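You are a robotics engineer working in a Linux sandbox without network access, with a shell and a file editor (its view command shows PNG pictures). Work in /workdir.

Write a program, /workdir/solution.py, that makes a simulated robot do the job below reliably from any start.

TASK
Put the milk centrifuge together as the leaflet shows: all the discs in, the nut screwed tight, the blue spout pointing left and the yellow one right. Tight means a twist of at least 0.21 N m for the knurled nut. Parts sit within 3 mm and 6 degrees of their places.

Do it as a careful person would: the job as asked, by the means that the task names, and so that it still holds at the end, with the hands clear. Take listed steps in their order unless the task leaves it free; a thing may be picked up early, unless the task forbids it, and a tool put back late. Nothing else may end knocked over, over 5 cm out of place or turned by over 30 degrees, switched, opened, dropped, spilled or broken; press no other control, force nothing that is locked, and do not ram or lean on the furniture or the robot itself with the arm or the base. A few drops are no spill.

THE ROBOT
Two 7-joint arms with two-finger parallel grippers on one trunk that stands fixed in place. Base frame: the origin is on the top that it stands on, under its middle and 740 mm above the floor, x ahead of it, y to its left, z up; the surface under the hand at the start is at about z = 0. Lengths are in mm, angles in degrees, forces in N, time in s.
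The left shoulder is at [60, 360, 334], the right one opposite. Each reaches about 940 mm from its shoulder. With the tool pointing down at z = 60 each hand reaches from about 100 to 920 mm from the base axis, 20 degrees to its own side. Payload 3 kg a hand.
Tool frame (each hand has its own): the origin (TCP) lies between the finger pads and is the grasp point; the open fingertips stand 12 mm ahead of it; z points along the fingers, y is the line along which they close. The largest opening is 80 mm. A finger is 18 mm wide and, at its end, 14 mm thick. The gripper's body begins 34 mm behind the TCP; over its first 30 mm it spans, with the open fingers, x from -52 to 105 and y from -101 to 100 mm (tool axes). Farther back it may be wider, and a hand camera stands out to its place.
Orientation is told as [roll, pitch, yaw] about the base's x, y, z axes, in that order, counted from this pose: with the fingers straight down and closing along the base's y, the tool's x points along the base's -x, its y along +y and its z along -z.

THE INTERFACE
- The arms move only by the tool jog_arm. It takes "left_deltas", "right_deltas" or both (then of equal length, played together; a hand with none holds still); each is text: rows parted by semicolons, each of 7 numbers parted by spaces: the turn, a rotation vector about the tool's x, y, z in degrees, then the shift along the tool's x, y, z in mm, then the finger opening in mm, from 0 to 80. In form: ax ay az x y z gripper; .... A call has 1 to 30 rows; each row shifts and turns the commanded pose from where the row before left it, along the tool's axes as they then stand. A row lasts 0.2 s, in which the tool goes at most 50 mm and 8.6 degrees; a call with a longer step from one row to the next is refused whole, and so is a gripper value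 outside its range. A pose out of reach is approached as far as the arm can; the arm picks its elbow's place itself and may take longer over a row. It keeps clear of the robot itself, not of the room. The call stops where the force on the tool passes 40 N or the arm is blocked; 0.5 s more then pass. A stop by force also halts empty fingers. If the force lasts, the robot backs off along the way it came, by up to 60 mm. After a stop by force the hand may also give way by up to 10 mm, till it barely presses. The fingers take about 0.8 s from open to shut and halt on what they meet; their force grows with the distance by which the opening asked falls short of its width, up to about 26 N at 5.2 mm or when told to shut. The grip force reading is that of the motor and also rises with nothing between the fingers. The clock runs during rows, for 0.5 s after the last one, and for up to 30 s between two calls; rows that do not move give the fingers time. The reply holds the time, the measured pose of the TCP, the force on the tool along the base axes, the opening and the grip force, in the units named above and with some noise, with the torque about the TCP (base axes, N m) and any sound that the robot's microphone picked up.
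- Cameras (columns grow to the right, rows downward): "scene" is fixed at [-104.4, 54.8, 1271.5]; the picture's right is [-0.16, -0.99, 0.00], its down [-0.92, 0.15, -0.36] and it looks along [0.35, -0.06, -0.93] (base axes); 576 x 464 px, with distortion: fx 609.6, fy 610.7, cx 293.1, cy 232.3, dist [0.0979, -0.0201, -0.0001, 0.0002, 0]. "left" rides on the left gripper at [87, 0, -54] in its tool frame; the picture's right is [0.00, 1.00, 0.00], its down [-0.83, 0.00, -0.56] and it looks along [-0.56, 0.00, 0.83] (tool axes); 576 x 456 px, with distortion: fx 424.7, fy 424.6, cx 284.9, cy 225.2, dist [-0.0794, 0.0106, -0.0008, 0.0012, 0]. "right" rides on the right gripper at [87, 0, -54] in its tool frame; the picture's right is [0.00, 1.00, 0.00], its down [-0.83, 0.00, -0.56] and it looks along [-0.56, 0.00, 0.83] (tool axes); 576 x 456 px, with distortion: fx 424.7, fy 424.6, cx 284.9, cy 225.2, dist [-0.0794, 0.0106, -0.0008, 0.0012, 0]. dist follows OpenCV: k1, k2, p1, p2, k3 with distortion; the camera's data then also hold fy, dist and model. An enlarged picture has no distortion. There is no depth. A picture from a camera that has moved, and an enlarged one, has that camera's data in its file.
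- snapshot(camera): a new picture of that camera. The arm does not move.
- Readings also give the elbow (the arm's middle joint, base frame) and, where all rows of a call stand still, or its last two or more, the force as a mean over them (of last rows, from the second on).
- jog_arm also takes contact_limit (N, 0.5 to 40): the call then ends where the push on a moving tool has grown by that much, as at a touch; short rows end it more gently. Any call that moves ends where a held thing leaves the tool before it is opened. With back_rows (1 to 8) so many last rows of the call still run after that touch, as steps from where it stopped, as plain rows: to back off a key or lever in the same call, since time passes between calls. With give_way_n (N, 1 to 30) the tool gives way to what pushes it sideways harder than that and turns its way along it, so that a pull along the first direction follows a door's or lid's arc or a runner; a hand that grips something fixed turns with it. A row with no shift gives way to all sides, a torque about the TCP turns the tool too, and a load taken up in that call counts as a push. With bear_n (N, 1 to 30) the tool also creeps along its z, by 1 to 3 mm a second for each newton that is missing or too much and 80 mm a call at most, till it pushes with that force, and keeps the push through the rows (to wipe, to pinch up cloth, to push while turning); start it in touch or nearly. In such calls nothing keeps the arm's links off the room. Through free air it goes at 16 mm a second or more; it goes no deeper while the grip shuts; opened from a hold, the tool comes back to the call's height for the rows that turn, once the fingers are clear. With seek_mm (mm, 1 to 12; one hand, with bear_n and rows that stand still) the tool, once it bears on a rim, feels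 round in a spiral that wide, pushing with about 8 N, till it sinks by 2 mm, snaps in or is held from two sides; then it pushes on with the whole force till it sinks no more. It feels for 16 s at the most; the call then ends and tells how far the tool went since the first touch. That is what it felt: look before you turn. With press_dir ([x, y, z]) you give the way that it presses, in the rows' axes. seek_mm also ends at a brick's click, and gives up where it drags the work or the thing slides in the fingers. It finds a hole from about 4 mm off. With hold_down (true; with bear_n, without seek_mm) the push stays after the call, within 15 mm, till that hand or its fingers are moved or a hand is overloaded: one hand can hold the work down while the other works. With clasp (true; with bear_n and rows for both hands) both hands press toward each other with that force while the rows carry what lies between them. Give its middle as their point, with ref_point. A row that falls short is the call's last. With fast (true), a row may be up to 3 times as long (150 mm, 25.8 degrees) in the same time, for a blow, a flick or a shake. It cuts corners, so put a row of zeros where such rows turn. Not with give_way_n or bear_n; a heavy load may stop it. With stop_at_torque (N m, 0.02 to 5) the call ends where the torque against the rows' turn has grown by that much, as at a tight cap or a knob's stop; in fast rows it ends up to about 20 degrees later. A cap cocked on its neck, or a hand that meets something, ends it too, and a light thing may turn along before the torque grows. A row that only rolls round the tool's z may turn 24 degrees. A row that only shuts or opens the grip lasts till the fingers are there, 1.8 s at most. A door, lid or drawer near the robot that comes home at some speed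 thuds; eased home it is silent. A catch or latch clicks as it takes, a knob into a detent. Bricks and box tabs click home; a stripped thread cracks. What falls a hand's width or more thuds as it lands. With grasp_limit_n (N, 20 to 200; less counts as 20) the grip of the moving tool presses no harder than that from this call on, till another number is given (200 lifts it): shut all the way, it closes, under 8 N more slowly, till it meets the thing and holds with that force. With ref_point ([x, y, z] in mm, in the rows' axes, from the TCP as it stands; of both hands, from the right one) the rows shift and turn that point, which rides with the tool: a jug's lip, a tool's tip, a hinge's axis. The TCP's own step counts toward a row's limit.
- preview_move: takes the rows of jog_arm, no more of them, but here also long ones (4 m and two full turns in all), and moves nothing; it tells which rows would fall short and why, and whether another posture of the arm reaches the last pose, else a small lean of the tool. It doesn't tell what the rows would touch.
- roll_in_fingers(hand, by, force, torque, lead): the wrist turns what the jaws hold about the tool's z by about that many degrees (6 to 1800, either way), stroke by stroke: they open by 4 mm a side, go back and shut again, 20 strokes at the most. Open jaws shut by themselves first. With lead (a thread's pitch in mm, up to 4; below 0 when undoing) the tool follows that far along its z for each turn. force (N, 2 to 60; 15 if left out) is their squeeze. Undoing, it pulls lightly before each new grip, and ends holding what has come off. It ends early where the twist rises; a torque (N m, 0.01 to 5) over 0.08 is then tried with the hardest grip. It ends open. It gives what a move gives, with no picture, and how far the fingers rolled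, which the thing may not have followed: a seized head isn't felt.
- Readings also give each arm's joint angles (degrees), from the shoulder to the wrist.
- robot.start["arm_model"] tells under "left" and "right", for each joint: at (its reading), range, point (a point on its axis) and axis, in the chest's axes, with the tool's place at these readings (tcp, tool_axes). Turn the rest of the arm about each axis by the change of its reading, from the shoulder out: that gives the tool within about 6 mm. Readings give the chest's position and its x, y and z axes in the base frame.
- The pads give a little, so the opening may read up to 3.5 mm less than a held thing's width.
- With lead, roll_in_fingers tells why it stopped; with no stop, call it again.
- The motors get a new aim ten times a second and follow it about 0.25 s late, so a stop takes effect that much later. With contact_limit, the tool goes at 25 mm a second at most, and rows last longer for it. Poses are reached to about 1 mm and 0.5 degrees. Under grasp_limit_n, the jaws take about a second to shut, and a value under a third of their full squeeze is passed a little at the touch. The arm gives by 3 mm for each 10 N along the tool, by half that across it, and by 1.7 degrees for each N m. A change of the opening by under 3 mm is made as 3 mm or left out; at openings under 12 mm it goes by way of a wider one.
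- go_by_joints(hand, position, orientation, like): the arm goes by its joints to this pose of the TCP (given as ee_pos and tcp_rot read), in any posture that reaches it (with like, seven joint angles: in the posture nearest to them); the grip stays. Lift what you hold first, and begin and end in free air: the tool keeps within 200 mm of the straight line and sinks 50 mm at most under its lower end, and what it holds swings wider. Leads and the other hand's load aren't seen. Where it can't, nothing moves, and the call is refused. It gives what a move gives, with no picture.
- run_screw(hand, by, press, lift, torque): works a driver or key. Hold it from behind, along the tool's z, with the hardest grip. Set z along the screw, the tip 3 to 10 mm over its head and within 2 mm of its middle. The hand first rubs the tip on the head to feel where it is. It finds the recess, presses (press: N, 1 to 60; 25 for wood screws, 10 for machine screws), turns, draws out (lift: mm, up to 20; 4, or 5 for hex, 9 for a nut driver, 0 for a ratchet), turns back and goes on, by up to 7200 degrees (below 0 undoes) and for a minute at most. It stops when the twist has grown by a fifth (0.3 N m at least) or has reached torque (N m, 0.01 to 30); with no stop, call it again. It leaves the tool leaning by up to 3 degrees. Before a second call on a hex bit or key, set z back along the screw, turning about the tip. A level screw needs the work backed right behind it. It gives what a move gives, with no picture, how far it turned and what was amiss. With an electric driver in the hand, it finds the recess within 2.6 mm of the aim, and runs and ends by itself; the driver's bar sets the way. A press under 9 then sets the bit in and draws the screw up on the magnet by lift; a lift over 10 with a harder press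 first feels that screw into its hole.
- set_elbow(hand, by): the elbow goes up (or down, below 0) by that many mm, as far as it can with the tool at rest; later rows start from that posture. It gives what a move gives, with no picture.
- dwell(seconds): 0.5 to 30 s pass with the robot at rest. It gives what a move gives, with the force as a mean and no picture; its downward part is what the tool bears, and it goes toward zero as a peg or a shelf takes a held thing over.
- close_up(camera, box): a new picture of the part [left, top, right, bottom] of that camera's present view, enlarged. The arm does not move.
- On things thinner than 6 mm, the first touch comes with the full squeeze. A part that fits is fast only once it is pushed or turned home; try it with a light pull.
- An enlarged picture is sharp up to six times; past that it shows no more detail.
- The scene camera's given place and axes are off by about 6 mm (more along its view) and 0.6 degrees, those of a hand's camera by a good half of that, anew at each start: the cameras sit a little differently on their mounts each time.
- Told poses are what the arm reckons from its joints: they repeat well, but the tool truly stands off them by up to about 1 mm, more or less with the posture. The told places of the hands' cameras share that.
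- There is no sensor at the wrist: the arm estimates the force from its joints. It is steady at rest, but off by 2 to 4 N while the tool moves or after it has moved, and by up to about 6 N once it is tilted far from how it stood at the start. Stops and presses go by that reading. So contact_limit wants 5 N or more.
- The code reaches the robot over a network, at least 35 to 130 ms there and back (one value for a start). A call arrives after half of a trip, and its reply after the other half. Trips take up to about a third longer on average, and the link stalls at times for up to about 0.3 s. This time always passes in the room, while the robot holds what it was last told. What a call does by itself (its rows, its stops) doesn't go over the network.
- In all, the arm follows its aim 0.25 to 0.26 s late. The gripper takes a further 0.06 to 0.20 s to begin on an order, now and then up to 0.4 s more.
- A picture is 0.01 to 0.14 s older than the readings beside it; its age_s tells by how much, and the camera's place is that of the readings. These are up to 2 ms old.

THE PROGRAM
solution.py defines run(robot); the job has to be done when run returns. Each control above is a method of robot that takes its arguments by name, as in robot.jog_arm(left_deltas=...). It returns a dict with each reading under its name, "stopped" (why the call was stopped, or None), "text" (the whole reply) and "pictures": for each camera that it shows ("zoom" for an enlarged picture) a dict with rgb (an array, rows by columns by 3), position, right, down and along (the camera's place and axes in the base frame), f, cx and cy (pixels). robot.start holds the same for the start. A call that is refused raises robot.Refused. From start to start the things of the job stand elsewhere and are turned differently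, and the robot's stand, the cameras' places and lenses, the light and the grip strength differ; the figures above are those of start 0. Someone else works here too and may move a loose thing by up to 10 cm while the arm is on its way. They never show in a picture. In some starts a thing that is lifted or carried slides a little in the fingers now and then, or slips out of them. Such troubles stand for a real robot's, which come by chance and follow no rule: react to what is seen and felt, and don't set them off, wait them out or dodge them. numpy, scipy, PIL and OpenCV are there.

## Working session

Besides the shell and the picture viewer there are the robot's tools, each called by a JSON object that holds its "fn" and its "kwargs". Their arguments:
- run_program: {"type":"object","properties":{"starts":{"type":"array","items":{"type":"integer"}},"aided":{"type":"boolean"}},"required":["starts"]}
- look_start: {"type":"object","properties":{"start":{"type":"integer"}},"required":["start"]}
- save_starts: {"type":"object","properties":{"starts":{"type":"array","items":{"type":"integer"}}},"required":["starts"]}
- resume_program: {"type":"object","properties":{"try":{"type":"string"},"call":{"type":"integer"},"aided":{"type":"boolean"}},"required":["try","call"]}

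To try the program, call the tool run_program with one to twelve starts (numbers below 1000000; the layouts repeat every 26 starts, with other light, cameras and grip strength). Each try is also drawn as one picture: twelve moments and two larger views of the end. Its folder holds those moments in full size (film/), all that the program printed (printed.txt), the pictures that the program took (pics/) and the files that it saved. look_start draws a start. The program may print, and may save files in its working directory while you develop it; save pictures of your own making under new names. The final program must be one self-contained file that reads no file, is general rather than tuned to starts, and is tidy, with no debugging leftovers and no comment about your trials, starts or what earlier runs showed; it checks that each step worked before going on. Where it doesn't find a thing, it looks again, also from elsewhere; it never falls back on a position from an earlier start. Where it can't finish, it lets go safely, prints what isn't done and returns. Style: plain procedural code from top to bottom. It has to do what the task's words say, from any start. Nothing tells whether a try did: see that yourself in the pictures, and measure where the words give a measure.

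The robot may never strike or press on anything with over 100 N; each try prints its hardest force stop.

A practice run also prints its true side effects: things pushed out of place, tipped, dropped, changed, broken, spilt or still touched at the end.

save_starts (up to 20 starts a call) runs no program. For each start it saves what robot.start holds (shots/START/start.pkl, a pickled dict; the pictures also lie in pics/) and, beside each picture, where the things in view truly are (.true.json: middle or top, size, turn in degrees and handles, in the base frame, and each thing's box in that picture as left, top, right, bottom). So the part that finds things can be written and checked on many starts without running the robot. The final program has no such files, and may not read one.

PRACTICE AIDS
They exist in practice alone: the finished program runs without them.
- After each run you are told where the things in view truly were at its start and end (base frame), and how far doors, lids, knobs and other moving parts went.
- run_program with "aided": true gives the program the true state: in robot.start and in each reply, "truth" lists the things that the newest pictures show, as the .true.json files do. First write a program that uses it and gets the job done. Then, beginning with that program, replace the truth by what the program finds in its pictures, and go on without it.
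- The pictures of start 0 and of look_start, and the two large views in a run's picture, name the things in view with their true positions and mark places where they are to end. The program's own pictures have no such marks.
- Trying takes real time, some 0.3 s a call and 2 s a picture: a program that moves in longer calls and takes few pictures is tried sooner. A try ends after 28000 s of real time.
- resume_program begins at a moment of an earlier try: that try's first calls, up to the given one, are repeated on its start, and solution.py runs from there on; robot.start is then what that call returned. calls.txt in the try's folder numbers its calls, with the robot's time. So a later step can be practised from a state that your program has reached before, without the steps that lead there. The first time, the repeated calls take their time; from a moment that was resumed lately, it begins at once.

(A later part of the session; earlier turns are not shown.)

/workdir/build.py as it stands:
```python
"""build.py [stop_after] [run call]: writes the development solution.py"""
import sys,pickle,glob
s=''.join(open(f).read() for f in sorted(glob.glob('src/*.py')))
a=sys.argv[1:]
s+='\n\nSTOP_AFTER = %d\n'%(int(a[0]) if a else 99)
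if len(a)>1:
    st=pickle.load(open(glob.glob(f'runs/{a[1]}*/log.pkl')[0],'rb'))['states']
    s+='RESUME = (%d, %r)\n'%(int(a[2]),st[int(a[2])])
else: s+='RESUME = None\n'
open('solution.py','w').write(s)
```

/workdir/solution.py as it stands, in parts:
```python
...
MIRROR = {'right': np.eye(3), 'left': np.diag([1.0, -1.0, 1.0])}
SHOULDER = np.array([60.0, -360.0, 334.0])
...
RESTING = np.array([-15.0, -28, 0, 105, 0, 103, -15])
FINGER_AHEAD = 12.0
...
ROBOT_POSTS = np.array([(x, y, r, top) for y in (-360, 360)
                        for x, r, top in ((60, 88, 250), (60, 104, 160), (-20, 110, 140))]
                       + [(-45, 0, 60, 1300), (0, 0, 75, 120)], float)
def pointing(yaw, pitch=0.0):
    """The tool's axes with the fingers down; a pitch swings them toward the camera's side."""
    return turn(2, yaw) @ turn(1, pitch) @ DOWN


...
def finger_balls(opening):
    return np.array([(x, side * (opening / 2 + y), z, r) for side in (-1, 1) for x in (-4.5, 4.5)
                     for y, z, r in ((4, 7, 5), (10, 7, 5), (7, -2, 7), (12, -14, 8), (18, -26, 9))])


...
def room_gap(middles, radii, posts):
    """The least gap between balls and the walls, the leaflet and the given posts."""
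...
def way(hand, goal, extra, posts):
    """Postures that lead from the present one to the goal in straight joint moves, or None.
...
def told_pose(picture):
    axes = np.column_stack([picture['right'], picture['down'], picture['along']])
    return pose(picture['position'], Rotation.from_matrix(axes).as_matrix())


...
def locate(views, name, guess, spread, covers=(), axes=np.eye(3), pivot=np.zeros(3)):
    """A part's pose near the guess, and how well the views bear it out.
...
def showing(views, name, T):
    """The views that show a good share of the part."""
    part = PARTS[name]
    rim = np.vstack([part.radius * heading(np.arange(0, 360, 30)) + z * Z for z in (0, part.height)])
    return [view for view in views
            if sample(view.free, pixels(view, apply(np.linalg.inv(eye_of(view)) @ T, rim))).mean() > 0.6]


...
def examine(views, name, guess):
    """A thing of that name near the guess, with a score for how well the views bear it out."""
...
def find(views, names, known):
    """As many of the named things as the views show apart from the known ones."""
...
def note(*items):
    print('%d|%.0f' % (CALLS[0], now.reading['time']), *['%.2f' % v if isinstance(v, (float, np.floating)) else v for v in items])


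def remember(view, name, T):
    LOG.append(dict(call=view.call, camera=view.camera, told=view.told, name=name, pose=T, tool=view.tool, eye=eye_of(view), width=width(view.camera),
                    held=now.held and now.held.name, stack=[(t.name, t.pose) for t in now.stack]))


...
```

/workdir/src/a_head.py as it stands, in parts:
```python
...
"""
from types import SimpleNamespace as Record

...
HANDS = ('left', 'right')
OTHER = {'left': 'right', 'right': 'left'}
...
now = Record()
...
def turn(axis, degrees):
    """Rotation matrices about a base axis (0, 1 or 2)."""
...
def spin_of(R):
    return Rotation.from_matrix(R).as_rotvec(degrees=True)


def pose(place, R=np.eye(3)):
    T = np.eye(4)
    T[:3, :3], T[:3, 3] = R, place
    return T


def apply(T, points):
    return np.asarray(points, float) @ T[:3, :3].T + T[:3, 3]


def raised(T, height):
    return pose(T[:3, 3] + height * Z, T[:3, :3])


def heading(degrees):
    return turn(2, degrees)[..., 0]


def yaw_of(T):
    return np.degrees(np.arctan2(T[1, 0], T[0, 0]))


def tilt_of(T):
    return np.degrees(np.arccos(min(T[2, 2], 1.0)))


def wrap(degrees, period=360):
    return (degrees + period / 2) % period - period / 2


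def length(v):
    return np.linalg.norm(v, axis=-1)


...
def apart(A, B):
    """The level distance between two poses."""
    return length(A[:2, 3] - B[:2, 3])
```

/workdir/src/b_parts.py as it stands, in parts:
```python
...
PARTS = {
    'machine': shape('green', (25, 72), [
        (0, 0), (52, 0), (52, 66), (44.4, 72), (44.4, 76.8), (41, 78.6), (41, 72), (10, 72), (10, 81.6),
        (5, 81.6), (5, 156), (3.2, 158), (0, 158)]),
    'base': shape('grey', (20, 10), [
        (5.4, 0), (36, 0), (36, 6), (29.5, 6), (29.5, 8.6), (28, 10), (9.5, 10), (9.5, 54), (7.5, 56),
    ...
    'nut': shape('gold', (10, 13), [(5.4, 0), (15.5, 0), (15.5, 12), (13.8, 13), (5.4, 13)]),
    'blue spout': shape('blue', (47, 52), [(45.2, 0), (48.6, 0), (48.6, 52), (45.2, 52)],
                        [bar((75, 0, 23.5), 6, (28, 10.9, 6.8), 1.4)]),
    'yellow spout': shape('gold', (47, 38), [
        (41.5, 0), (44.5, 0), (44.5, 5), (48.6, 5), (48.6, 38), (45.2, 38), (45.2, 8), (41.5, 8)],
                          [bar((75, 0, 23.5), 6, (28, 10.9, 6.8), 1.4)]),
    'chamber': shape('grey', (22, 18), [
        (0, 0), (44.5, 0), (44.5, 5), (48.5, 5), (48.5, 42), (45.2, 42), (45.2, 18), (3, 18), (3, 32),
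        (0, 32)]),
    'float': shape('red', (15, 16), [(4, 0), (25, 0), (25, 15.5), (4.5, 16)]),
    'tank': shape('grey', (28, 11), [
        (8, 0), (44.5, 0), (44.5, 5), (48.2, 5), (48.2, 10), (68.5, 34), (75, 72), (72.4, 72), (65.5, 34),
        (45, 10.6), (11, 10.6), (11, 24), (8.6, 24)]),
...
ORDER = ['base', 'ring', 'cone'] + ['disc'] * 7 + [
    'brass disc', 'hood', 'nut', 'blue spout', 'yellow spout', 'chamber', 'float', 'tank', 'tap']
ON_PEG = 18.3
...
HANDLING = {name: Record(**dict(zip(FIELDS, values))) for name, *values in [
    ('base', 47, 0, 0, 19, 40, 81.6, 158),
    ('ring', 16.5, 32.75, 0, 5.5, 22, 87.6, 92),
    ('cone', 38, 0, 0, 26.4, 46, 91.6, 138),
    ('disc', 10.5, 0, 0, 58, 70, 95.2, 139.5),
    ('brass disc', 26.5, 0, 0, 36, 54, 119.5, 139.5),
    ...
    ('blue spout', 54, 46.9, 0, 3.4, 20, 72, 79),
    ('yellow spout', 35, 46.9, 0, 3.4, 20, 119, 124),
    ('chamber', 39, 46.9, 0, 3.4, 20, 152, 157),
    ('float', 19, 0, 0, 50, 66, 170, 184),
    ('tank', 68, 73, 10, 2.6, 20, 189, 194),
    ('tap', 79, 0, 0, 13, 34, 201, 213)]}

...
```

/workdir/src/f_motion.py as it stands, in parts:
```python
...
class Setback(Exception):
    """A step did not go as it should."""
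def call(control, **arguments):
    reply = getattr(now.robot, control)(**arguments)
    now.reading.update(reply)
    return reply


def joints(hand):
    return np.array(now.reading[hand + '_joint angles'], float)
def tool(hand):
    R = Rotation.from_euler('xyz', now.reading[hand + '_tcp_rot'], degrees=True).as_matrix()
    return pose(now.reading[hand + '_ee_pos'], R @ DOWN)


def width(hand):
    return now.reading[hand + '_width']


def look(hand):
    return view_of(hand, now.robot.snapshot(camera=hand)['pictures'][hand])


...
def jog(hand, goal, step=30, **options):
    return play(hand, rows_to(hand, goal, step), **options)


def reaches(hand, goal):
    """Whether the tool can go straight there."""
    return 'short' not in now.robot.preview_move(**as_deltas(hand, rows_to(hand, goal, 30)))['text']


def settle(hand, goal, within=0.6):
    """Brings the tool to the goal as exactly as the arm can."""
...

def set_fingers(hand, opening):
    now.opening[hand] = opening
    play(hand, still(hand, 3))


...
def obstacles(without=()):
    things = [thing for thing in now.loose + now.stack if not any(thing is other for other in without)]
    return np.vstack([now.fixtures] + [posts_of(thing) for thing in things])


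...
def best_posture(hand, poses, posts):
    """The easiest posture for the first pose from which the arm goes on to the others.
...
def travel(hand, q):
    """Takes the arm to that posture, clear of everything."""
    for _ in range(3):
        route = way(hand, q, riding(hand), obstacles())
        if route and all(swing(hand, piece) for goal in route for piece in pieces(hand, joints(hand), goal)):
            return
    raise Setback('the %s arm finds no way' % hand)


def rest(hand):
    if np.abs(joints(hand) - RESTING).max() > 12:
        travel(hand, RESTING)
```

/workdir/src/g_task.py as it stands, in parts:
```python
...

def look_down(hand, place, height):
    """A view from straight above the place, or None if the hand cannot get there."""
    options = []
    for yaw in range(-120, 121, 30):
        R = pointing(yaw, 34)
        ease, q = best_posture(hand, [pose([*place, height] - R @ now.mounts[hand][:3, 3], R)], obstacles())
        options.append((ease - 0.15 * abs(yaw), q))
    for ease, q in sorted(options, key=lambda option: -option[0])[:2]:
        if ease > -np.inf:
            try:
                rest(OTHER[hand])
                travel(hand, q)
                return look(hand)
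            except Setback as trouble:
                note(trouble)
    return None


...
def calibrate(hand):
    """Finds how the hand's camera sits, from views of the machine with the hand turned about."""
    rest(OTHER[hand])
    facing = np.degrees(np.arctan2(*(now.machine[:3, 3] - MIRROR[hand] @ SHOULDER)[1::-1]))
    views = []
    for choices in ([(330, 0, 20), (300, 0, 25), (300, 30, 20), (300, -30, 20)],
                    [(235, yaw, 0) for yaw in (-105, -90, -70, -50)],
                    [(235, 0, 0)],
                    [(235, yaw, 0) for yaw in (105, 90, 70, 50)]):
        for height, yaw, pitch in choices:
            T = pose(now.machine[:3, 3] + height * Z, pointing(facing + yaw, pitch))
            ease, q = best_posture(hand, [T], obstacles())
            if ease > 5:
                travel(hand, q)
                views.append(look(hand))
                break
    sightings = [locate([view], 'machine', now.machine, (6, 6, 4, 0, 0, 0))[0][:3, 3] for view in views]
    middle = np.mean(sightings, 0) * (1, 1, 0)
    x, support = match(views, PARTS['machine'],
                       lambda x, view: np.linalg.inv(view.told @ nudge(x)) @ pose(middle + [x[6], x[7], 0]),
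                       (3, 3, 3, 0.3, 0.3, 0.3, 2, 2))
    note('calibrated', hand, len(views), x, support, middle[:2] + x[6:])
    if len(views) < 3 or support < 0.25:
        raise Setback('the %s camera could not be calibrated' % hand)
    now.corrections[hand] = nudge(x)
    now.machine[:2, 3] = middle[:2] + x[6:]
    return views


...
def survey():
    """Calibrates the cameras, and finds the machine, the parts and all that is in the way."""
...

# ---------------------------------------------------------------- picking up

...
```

View /workdir/v/a.png

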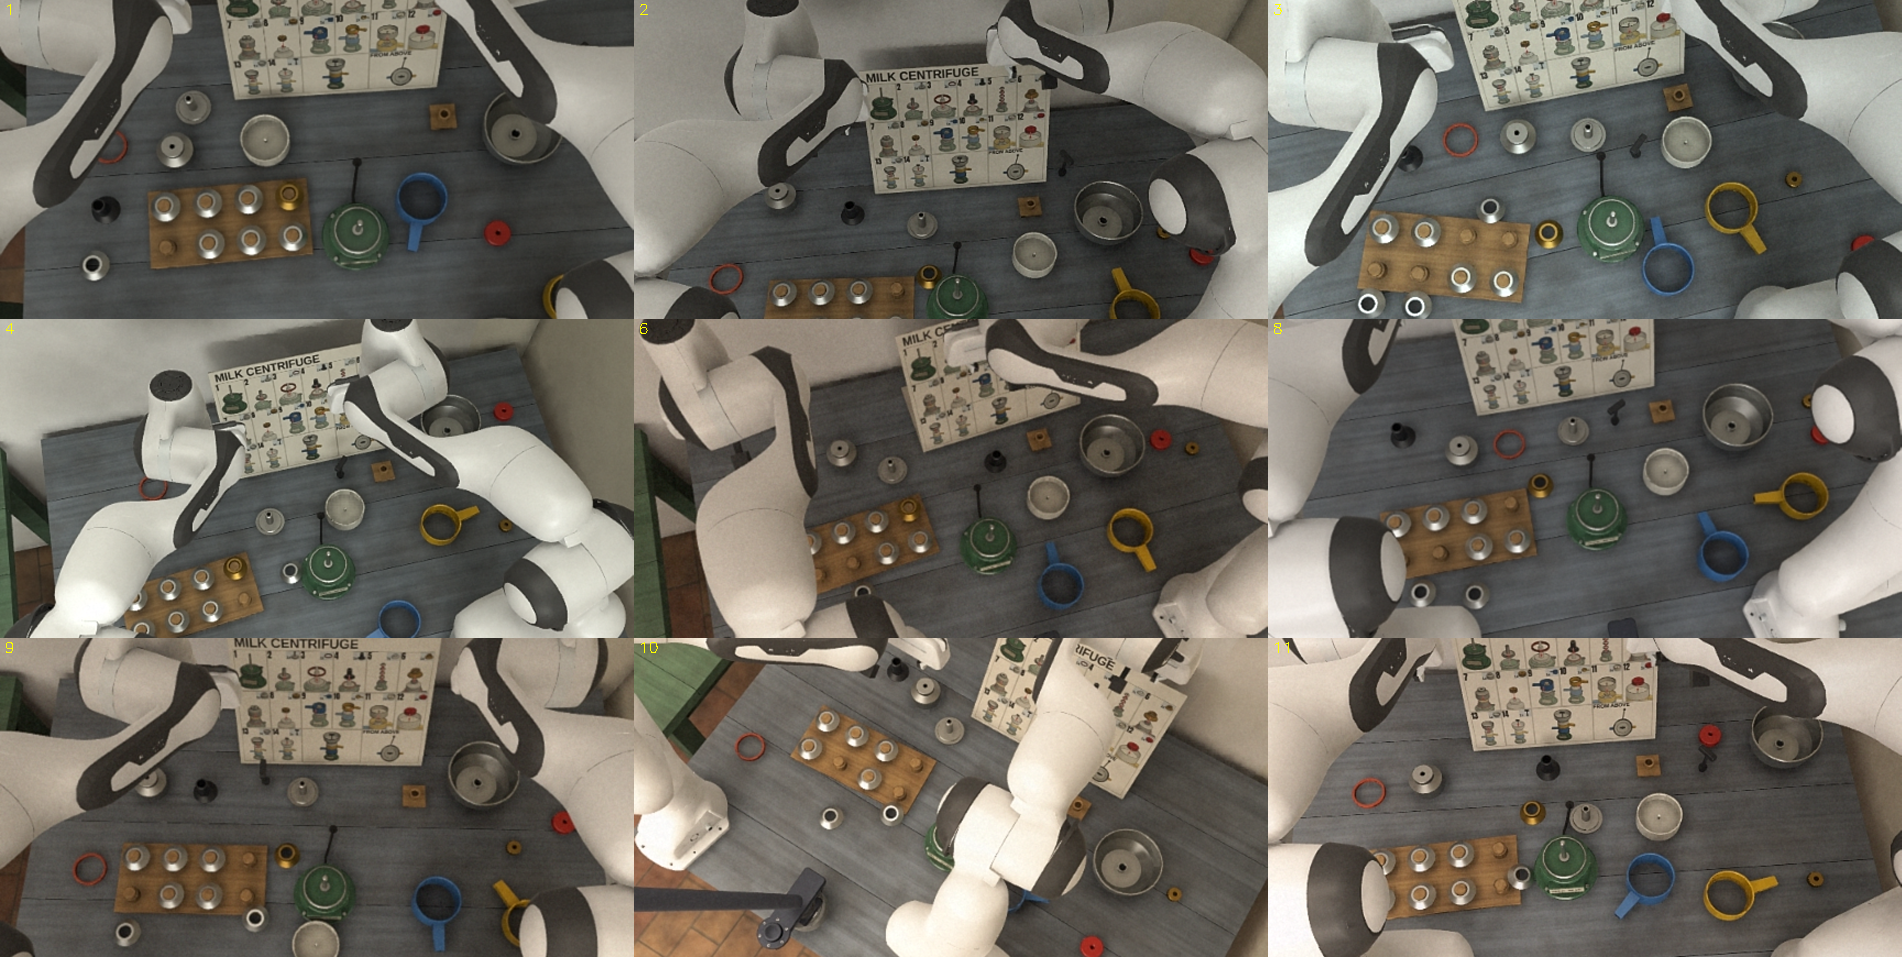

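```bash
cd /workdir; python3 - <<'E'
s=open('src/g_task.py').read()
head=s[:s.index("# ---------------------------------------------------------------- picking up")]
head=head.replace('''def look_down(hand, place, height):
    """A view from straight above the place, or None if the hand cannot get there."""
    options = []
    for yaw in range(-120, 121, 30):
        R = pointing(yaw, 34)
        ease, q = best_posture(hand, [pose([*place, height] - R @ now.mounts[hand][:3, 3], R)], obstacles())
        options.append((ease - 0.15 * abs(yaw), q))
    for ease, q in sorted(options, key=lambda option: -option[0])[:2]:
        if ease > -np.inf:
            try:
                rest(OTHER[hand])
                travel(hand, q)
                return look(hand)
            except Setback as trouble:
                note(trouble)
    return None
''','''def look_down(hand, place, height):
    """A view from straight above the place, or None if the hand cannot get there."""
    options = []
    for yaw in range(-180, 180, 30):
        R = pointing(yaw, 34)
        ease, q = best_posture(hand, [pose([*place, height] - R @ now.mounts[hand][:3, 3], R)], obstacles())
        options.append((ease - 0.15 * abs(yaw), q))
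    for ease, q in sorted(options, key=lambda option: -option[0])[:2]:
        if ease > -20:
            with suppress(Setback):
                travel(hand, q)
                return look(hand)
    return None
''')
head=head.replace('''    rest(OTHER[hand])
    facing =''','''    facing =''')
open('src/g_task.py','w').write(head.rstrip()+'\n')
s=open('src/a_head.py').read()
s=s.replace("from types import","from contextlib import suppress\nfrom types import")
open('src/a_head.py','w').write(s)
s=open('src/f_motion.py').read()
s=s.replace('''    """Takes the arm to that posture, clear of everything."""
''','''    """Takes the arm to that posture, clear of everything, with the other one out of the way."""
    if q is not RESTING:
        rest(OTHER[hand])
''')
open('src/f_motion.py','w').write(s)
s=open('src/b_parts.py').read()
s=s.replace("[(45.2, 0), (48.6, 0), (48.6, 52), (45.2, 52)],","[(45.4, -1), (48.6, -1), (48.6, 50.5), (46.4, 50.7), (45.4, 49.2)],")
s=s.replace("(41.5, 0), (44.5, 0), (44.5, 5), (48.6, 5), (48.6, 38), (45.2, 38), (45.2, 8), (41.5, 8)],","(41.4, -1), (44.5, -1), (44.5, 4.6), (48.6, 4.6), (48.6, 36.5), (46.4, 36.7), (45.4, 35.2), (45.4, 8), (41.4, 8)],")
s=s.replace("(0, 0), (44.5, 0), (44.5, 5), (48.5, 5), (48.5, 42), (45.2, 42), (45.2, 18), (3, 18), (3, 32),\n        (0, 32)]","(0, -1), (44.5, -1), (44.5, 4.6), (48.6, 4.6), (48.6, 40.5), (46.4, 40.7), (45.4, 39.2), (45.4, 17), (3, 17), (3, 31),\n        (0, 31)]")
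s=s.replace("[(4, 0), (25, 0), (25, 15.5), (4.5, 16)]","[(4, -1), (25, -1), (25, 13.2), (23, 15.2), (4.5, 15.2)]")
s=s.replace("(75, 72), (72.4, 72)","(75, 72), (71.4, 72)")
s=s.replace("('base', 47, 0, 0, 19, 40, 81.6, 158)","('base', 47, 0, 0, 19, 40, 82, 158)").replace("26.4, 46, 91.6","26.4, 46, 92")
s=s.replace("20, 119, 124)","20, 118, 124)").replace("20, 152, 157)","20, 150, 156)").replace("66, 170, 184)","66, 168, 182)").replace("20, 189, 194)","20, 186, 192)").replace("34, 201, 213)","34, 198, 210)")
open('src/b_parts.py','w').write(s)
E
cat > src/h_pick.py <<'E'


# ---------------------------------------------------------------- keeping track of the loose parts

def nearer_hand(place):
    return 'left' if place[1] > 0 else 'right'


def missing():
    """The names of the parts whose whereabouts are not known."""
    names = list(ORDER)
    for thing in now.stack[1:] + now.loose + ([now.held] if now.held else []):
        names.remove(thing.name)
    return names


def forget(thing):
    now.loose = [other for other in now.loose if other is not thing]


def search(hints):
    """Looks for the missing parts, first where the hints say and then all over the table."""
    y = now.machine[1, 3]
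    around = [hint + 130 * heading(angle)[:2] for hint in hints for angle in (0, 90, 180, 270)]
    all_over = [(ahead, y + aside) for aside in (-480, -240, 0, 240, 480) for ahead in (250, 520)]
    for place in [*hints, *around, *all_over]:
        if not missing():
            return
        hand = nearer_hand(place)
        view = look_down(hand, place, 430) or look_down(OTHER[hand], place, 430)
        if view:
            found = find([view], missing(), now.loose + now.mistaken)
            note('search', np.array(place), missing(), [(t.name, t.pose[:3, 3], round(float(t.score), 2)) for t in found])
            now.loose += found


def review(hand, thing):
    """Makes sure that a thing and its neighbours still are where they were; says whether they are."""
    view = look_down(hand, thing.pose[:2, 3], 430)
    moved = []
    for other in now.loose if view else ():
        if apart(other.pose, thing.pose) < 170 + PARTS[other.name].radius and showing([view], other.name, other.pose):
            seen = examine([view], other.name, other.pose)
            if seen.score < 0.2 or apart(seen.pose, other.pose) > 6:
                note('moved?', other.name, other.pose[:3, 3], seen.pose[:3, 3], seen.score)
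                moved.append(other)
    for other in moved:
        forget(other)
    if moved:
        search([other.pose[:2, 3] for other in moved])
    return not moved


def measure(view, thing, spread):
    """Measures a loose thing anew from close by."""
    swivel = 3 * bool(PARTS[thing.name].bars)
    T, support = locate([view], thing.name, thing.pose, (spread, spread, 1, 1.5, 1.5, swivel))
    note('measured', thing.name, T[:3, 3], (T - thing.pose)[:3, 3], 'tilt', tilt_of(T), support)
    for height in (0, ON_PEG):
        if abs(T[2, 3] - height) < 3 and tilt_of(T) < 3.5:
            level = pose([*T[:2, 3], height], turn(2, yaw_of(T)))
            T, support = locate([view], thing.name, level, (1, 1, 0.2, 0, 0, swivel))
            note('   level', T[:3, 3], support)
    remember(view, thing.name, T)
    if support < 0.22:
        forget(thing)
        now.hints = [thing.pose[:2, 3]]
        raise Setback('the %s is not where it was' % thing.name)
    thing.pose = T


# ---------------------------------------------------------------- picking up

HOVER = 65


def seat_of(name):
    """Where the next part of that name belongs."""
    height = HANDLING[name].seat + 3.5 * sum(thing.name == name for thing in now.stack)
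    yaw = yaw_of(now.machine) + (-90 if name == 'yellow spout' else 90)
    return pose(now.machine[:3, 3] + height * Z, turn(2, yaw))


def grips(name, ahead):
    """The ways to hold a part: its pose in the tool's frame and the width between the pads."""
    how = HANDLING[name]
    for side in (1, -1) if how.out else (1,):
        for yaw in range(0, 360, 90 if name == 'tap' else 15):
            R = turn(2, yaw)
            T = pose(R @ (-ahead, side * how.out, how.height),
                     R @ turn(0, -side * how.lean) @ pointing(0, 42 * (name == 'ring')))
            if 'spout' not in name or abs(wrap(yaw + side * 90)) > 35:
                yield np.linalg.inv(T), 43 if name == 'tap' and yaw % 180 else how.width


def lowest(name, grip, seat):
    """The lowest height of a held part's foot at which the hand is clear of the machine."""
    if name == 'ring':
        return seat[2, 3] + 1.5
    if name == 'blue spout':
        return 133 - apply(np.linalg.inv(grip), FINGER_AHEAD * Z)[2]
    return 127 - np.linalg.inv(grip)[2, 3]


def placing(hand, name, grip):
    """The easiest way to bring a held part to its seat: the ease, the posture over it and the seat."""
    options = []
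    for yaw in {'tap': (0, 180), 'blue spout': (0,), 'yellow spout': (0,)}.get(name, range(0, 360, 30)):
        seat = seat_of(name) @ pose(0 * Z, turn(2, yaw))
        low = raised(seat, max(lowest(name, grip, seat) - seat[2, 3], 0)) @ np.linalg.inv(grip)
        high = raised(seat, max(HANDLING[name].entry, 158) + 30 - seat[2, 3]) @ np.linalg.inv(grip)
        options.append((*best_posture(hand, [high, low], obstacles(now.stack)), seat))
    return max(options, key=lambda option: option[0])


def finger_room(T, opening, posts):
    """The gap between the open fingers at T and what stands round them."""
    balls = finger_balls(opening)
    middles = apply(T, balls[:, :3])
    under = (middles[:, 2] - balls[:, 3]).min() + 2.5
    return min(room_gap(middles, balls[:, 3], posts), 10 * under if under < 0 else 99)


def pick_plans(thing):
    """Ways to pick a thing up, best first. Where room is short, the hand may stand off its middle."""
    how, posts = HANDLING[thing.name], obstacles([thing])
    plans, places = [], {}
    for ahead in (0,) if how.out else (0, 5):
        for index, (grip, span) in enumerate(grips(thing.name, ahead)):
            T, opening = thing.pose @ np.linalg.inv(grip), span + how.opening - how.width
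            room = finger_room(T, opening, posts)
            for hand in HANDS:
                if length(T[:3, 3] - MIRROR[hand] @ SHOULDER) > 900:
                    continue
                ease, q = best_posture(hand, [raised(T, HOVER), T], posts)
                kind = (hand, index if PARTS[thing.name].bars else round(grip[1, 3]))
                if ease > -np.inf and kind not in places:
                    places[kind] = placing(hand, thing.name, grip)[0]
                if ease > -np.inf and places[kind] > -np.inf:
                    ease += 0.5 * places[kind] + 2 * min(room, 8) + 10 * min(room, 0) - 3 * ahead - (span - how.width)
                    plans.append(Record(hand=hand, grip=grip, span=span, opening=opening, posture=q, ease=ease,
                                        room=room))
        if any(plan.ease > 50 for plan in plans):
            break
    return sorted(plans, key=lambda plan: -plan.ease)


def holds(hand, span):
    """Whether the fingers have shut on something of that width."""
    return max(span - 5, 0.4 * span) < width(hand) < span + 2.5


def check_grip(view, covers=()):
    """Measures how the held part sits in the fingers."""
    held = now.held
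    guess, swivel = view.tool @ held.grip, bool(PARTS[held.name].bars)
    frame = dict(covers=covers, axes=view.tool[:3, :3], pivot=np.linalg.inv(held.grip)[:3, 3])
    T, support = locate([view], held.name, guess, (0.2, 0.2, 0.2, 0.15, 0.15, 0), **frame)
    slid, better = locate([view], held.name, guess, (2, 0.7, 3, 1.5, 4, 2 * swivel), **frame)
    note('in hand', held.name, 'same', support, 'slid', better, (np.linalg.inv(view.tool) @ slid - held.grip)[:3, 3], spin_of((np.linalg.inv(view.tool) @ slid @ np.linalg.inv(held.grip))[:3, :3]), width(held.hand))
    if better > 1.15 * support + 0.02:
        T, support = slid, better
    remember(view, held.name, T)
    if support < 0.17 or width(held.hand) < 0.4 * held.span:
        raise Setback('the %s has slipped' % held.name)
    held.grip = np.linalg.inv(view.tool) @ T


def approach(thing):
    """Brings a hand over the thing; gives the plan that it follows."""
    plans = pick_plans(thing)
    if plans and not review(plans[0].hand, thing):
        raise Setback('something has been moved')
    for plan in plans[:12:3]:
        with suppress(Setback):
            note('plan', thing.name, plan.hand, plan.posture, plan.ease, plan.room)
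            travel(plan.hand, plan.posture)
            if reaches(plan.hand, thing.pose @ np.linalg.inv(plan.grip)):
                return plan
    raise Setback('no hand gets to the %s' % thing.name)


def pick(thing):
    name, plan = thing.name, approach(thing)
    hand, clear = plan.hand, PARTS[name].height + FINGER_AHEAD + 5 - HANDLING[name].height
    set_fingers(hand, plan.opening)
    measure(look(hand), thing, 3)
    jog(hand, raised(thing.pose @ np.linalg.inv(plan.grip), clear))
    measure(look(hand), thing, 1)
    goal = thing.pose @ np.linalg.inv(plan.grip)
    settle(hand, raised(goal, clear))
    lower(hand, goal, 3)
    note('down', (tool(hand) - goal)[:3, 3], now.reading[hand + '_force'])
    if tool(hand)[2, 3] > goal[2, 3] + 5:
        raise Setback('the fingers do not get down to the %s' % name)
    set_fingers(hand, 0)
    note('shut', width(hand), now.reading[hand + '_grip_force'], now.reading[hand + '_force'])
    if not holds(hand, plan.span):
        set_fingers(hand, plan.opening)
        raise Setback('the fingers have missed the %s' % name)
    view = look(hand)
    T, support = locate([view], name, thing.pose, (1, 1, 0.2, 0.2, 0.2, 1.5 * bool(PARTS[name].bars)))
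    forget(thing)
    now.held = Record(name=name, hand=hand, span=plan.span, grip=np.linalg.inv(view.tool) @ T, home=T)
    note('gripped', now.held.grip[:3, 3], (T - thing.pose)[:3, 3], support)
    remember(view, name, T)
    if jog(hand, raised(tool(hand), 22), 4) or jog(hand, raised(tool(hand), HOVER - 22), 15):
        raise Setback('the %s does not come up' % name)
    check_grip(look(hand))


def release():
    """Opens the fingers a little and draws the hand up."""
    hand = now.held.hand
    set_fingers(hand, min(now.held.span + 9, 80))
    now.held = None
    jog(hand, raised(tool(hand), 25), 5)
    jog(hand, raised(tool(hand), 40))


def put_aside(avoid=()):
    """Stands the held part on a free spot of the table."""
    held, part = now.held, PARTS[now.held.name]
    posts = np.vstack([obstacles(), *avoid])
    reach = max([part.radius + 30] + [piece.corners[:, 0].max() + 10 for piece in part.bars])
    spots = np.array([(x, now.machine[1, 3] + y, 0) for x in range(200, 620, 20) for y in range(-540, 541, 20)])
    room = room_gap(spots[:, None] + 5 * Z, np.array([reach]), np.vstack([posts, ROBOT_POSTS]))
    worth = np.minimum(room, 50) - 0.08 * length(spots - held.home[:3, 3]) - 999 * (room < 5)
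    for spot in spots[np.argsort(-worth)[:60:5]]:
        options = []
        for yaw in range(0, 360, 30):
            T = pose(spot, turn(2, yaw)) @ np.linalg.inv(held.grip)
            options.append((*best_posture(held.hand, [raised(T, HOVER), T], obstacles()), T))
        ease, q, T = max(options, key=lambda option: option[0])
        if ease > 10:
            travel(held.hand, q)
            jog(held.hand, raised(T, 12))
            lower(held.hand, raised(T, -3), 6)
            now.loose.append(Record(name=held.name, pose=T @ held.grip))
            return release()
    raise Setback('there is no room to put the %s down' % held.name)


def fetch(name):
    """Picks up a part of that name, after moving away whatever leans on it."""
    if name in missing():
        search(now.hints)
    things = [thing for thing in now.loose if thing.name == name]
    if not things:
        raise Setback('the %s is not to be found' % name)
    thing = max(things, key=lambda thing: thing.pose[2, 3] + 5 * now.dice.random() * now.retries)
    for other in now.loose:
        overlap = PARTS[name].radius + PARTS[other.name].radius - apart(thing.pose, other.pose)
        if other is not thing and overlap > 1 and other.pose[2, 3] > thing.pose[2, 3] + 1.5:
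            pick(other)
            put_aside()
    pick(thing)
E
cat > src/i_place.py <<'E'


# ---------------------------------------------------------------- putting in place

def stack_covers():
    return [(PARTS[thing.name], thing.pose) for thing in now.stack[:1] + now.stack[1:][-3:]]


def screw_down(hand):
    """Runs the nut down its thread until it is tight."""
    for _ in range(6):
        reply = call('roll_in_fingers', hand=hand, by=1200, force=15, torque=0.34, lead=1.5)
        now.opening[hand] = width(hand)
        note('rolled', reply['stopped'], reply['text'][-120:].replace('\n', '; '), tool(hand)[:3, 3])
        if 'torque asked' in reply['text']:
            return
    raise Setback('the nut does not get tight')


def sits(hand, name, seat):
    """The pose of a part that was let go over its seat, and whether it sits right."""
    swivel = 3 * bool(PARTS[name].bars)
    view = look(hand)
    T, support = locate([view], name, seat, (1.5, 1.5, 3, 1.5, 1.5, swivel), stack_covers())
    note('seated', name, (T - seat)[:3, 3], 'tilt', tilt_of(T), 'yaw', wrap(yaw_of(T) - yaw_of(seat)), support)
    remember(view, name, T)
    level, level_support = locate([view], name, seat, (1.5, 1.5, 0.2, 0, 0, swivel), stack_covers())
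    note('   level', (level - seat)[:3, 3], level_support)
    if HANDLING[name].out > 40 or name in ('float', 'tap'):
        top = look_down(hand, seat[:2, 3], seat[2, 3] + PARTS[name].height + 190)
        if top:
            T2, support2 = locate([top], name, level, (1.5, 1.5, 0.2, 0, 0, swivel), stack_covers())
            note('   top', (T2 - seat)[:3, 3], wrap(yaw_of(T2) - yaw_of(seat)), support2)
            remember(top, name, T2)
    return level, support > 0.2 and abs(T[2, 3] - seat[2, 3]) < 3.5 and tilt_of(T) < 4


def place():
    held = now.held
    hand, name, how = held.hand, held.name, HANDLING[held.name]
    ease, q, seat = placing(hand, name, held.grip)
    note('place', name, q, ease)
    if ease == -np.inf:
        raise Setback('the %s cannot be put in with this grip' % name)
    travel(hand, q)
    view = look(hand)
    check_grip(view)
    if name in ('float', 'tap'):
        under = now.stack[-1]
        under.pose, support = locate([view], under.name, under.pose, (1, 1, 0.2, 0, 0, 0),
                                     [(PARTS[name], view.tool @ held.grip)])
        note('under', (under.pose - now.machine)[:3, 3], support)
        seat[:2, 3] = under.pose[:2, 3]

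    def at(height):
        return raised(seat, height - seat[2, 3]) @ np.linalg.inv(held.grip)

    floor = lowest(name, held.grip, seat)
    top = max(how.entry + 4, floor + 4, 162 if name in ('base', 'hood') else 0)
    end = max(floor, how.entry - 4 if name == 'nut' else seat[2, 3] - 2.5)
    home = max(floor, how.entry if name == 'nut' else seat[2, 3])
    for miss in [np.zeros(3), np.zeros(3), *1.5 * heading(np.arange(0, 360, 90))]:
        settle(hand, at(top))
        check_grip(look(hand), stack_covers())
        settle(hand, pose(miss) @ at(top))
        lower(hand, pose(miss) @ at(end), 2)
        T = tool(hand) @ held.grip
        note('lowered', T[:3, 3] - seat[:3, 3], 'home', home - seat[2, 3], now.reading[hand + '_force'])
        if T[2, 3] < home + 3:
            break
    else:
        raise Setback('the %s does not go in' % name)
    if name == 'nut':
        screw_down(hand)
    release()
    T, right = sits(hand, name, seat)
    note('RIGHT' if right else 'WRONG')
    now.stack.append(Record(name=name, pose=T))


# ---------------------------------------------------------------- the whole job

def back_off():
    """After a setback: draws the hands up, and puts down what is still held."""
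    for hand in HANDS:
        if tool(hand)[2, 3] < 300:
            jog(hand, raised(tool(hand), 50), 8)
    if now.held:
        hand = now.held.hand
        if width(hand) < 0.4 * now.held.span:
            now.held, now.hints = None, [tool(hand)[:2, 3]]
        else:
            put_aside()


def assemble(name):
    for now.retries in range(7):
        try:
            if now.retries:
                back_off()
            fetch(name)
            return place()
        except Setback as trouble:
            note('SETBACK', trouble)
            last = trouble
    raise last


def begin(robot):
    now.robot, now.reading, now.dice = robot, dict(robot.start), np.random.default_rng(0)
    now.limits = np.array(robot.start['arm_model']['right']['range'], float)
    now.mounts = {hand: np.linalg.inv(tool(hand)) @ told_pose(robot.start['pictures'][hand]) for hand in HANDS}
    now.corrections = {hand: np.eye(4) for hand in HANDS}
    now.opening = {hand: 80 for hand in HANDS}
    now.table, now.held = {}, None
    now.loose, now.stack, now.hints, now.mistaken = [], [], [], []


def run(robot):
    begin(robot)
    survey()
    for name in ORDER:
        assemble(name)
    for hand in HANDS:
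        rest(hand)
E
python3 - <<'E'
s=open('/workdir/src/f_motion.py').read()
s=s.replace('''def set_fingers(''','''def lower(hand, goal, gently):
    """Lowers the tool to the goal or until it touches, for the last few mm gently."""
    for _ in range(3):
        height = tool(hand)[2, 3]
        stopped = height > goal[2, 3] + gently + 1 and jog(hand, raised(goal, gently), 3, contact_limit=9)
        stopped = stopped or jog(hand, goal, 1, contact_limit=6)
        note('   lower', (stopped or '')[:60], tool(hand)[2, 3] - goal[2, 3])
        if not stopped or tool(hand)[2, 3] < goal[2, 3] + gently + 1 or tool(hand)[2, 3] > height - 1:
            return


def set_fingers(''')
s=s.replace('''    now.reading.update(reply)
    return reply''','''    now.reading.update(reply)
    if reply['stopped'] and 'contact_limit' not in arguments: note('STOPPED', control, reply['stopped'])
    if 'sound' in reply['text']: note('SOUND', [l for l in reply['text'].split('\\n') if 'sound' in l])
    return reply''')
open('/workdir/src/f_motion.py','w').write(s)
E
python3 build.py; python3 -m pyflakes solution.py 2>/dev/null | head; python3 -c "import solution"
```

```text
(no output)
```

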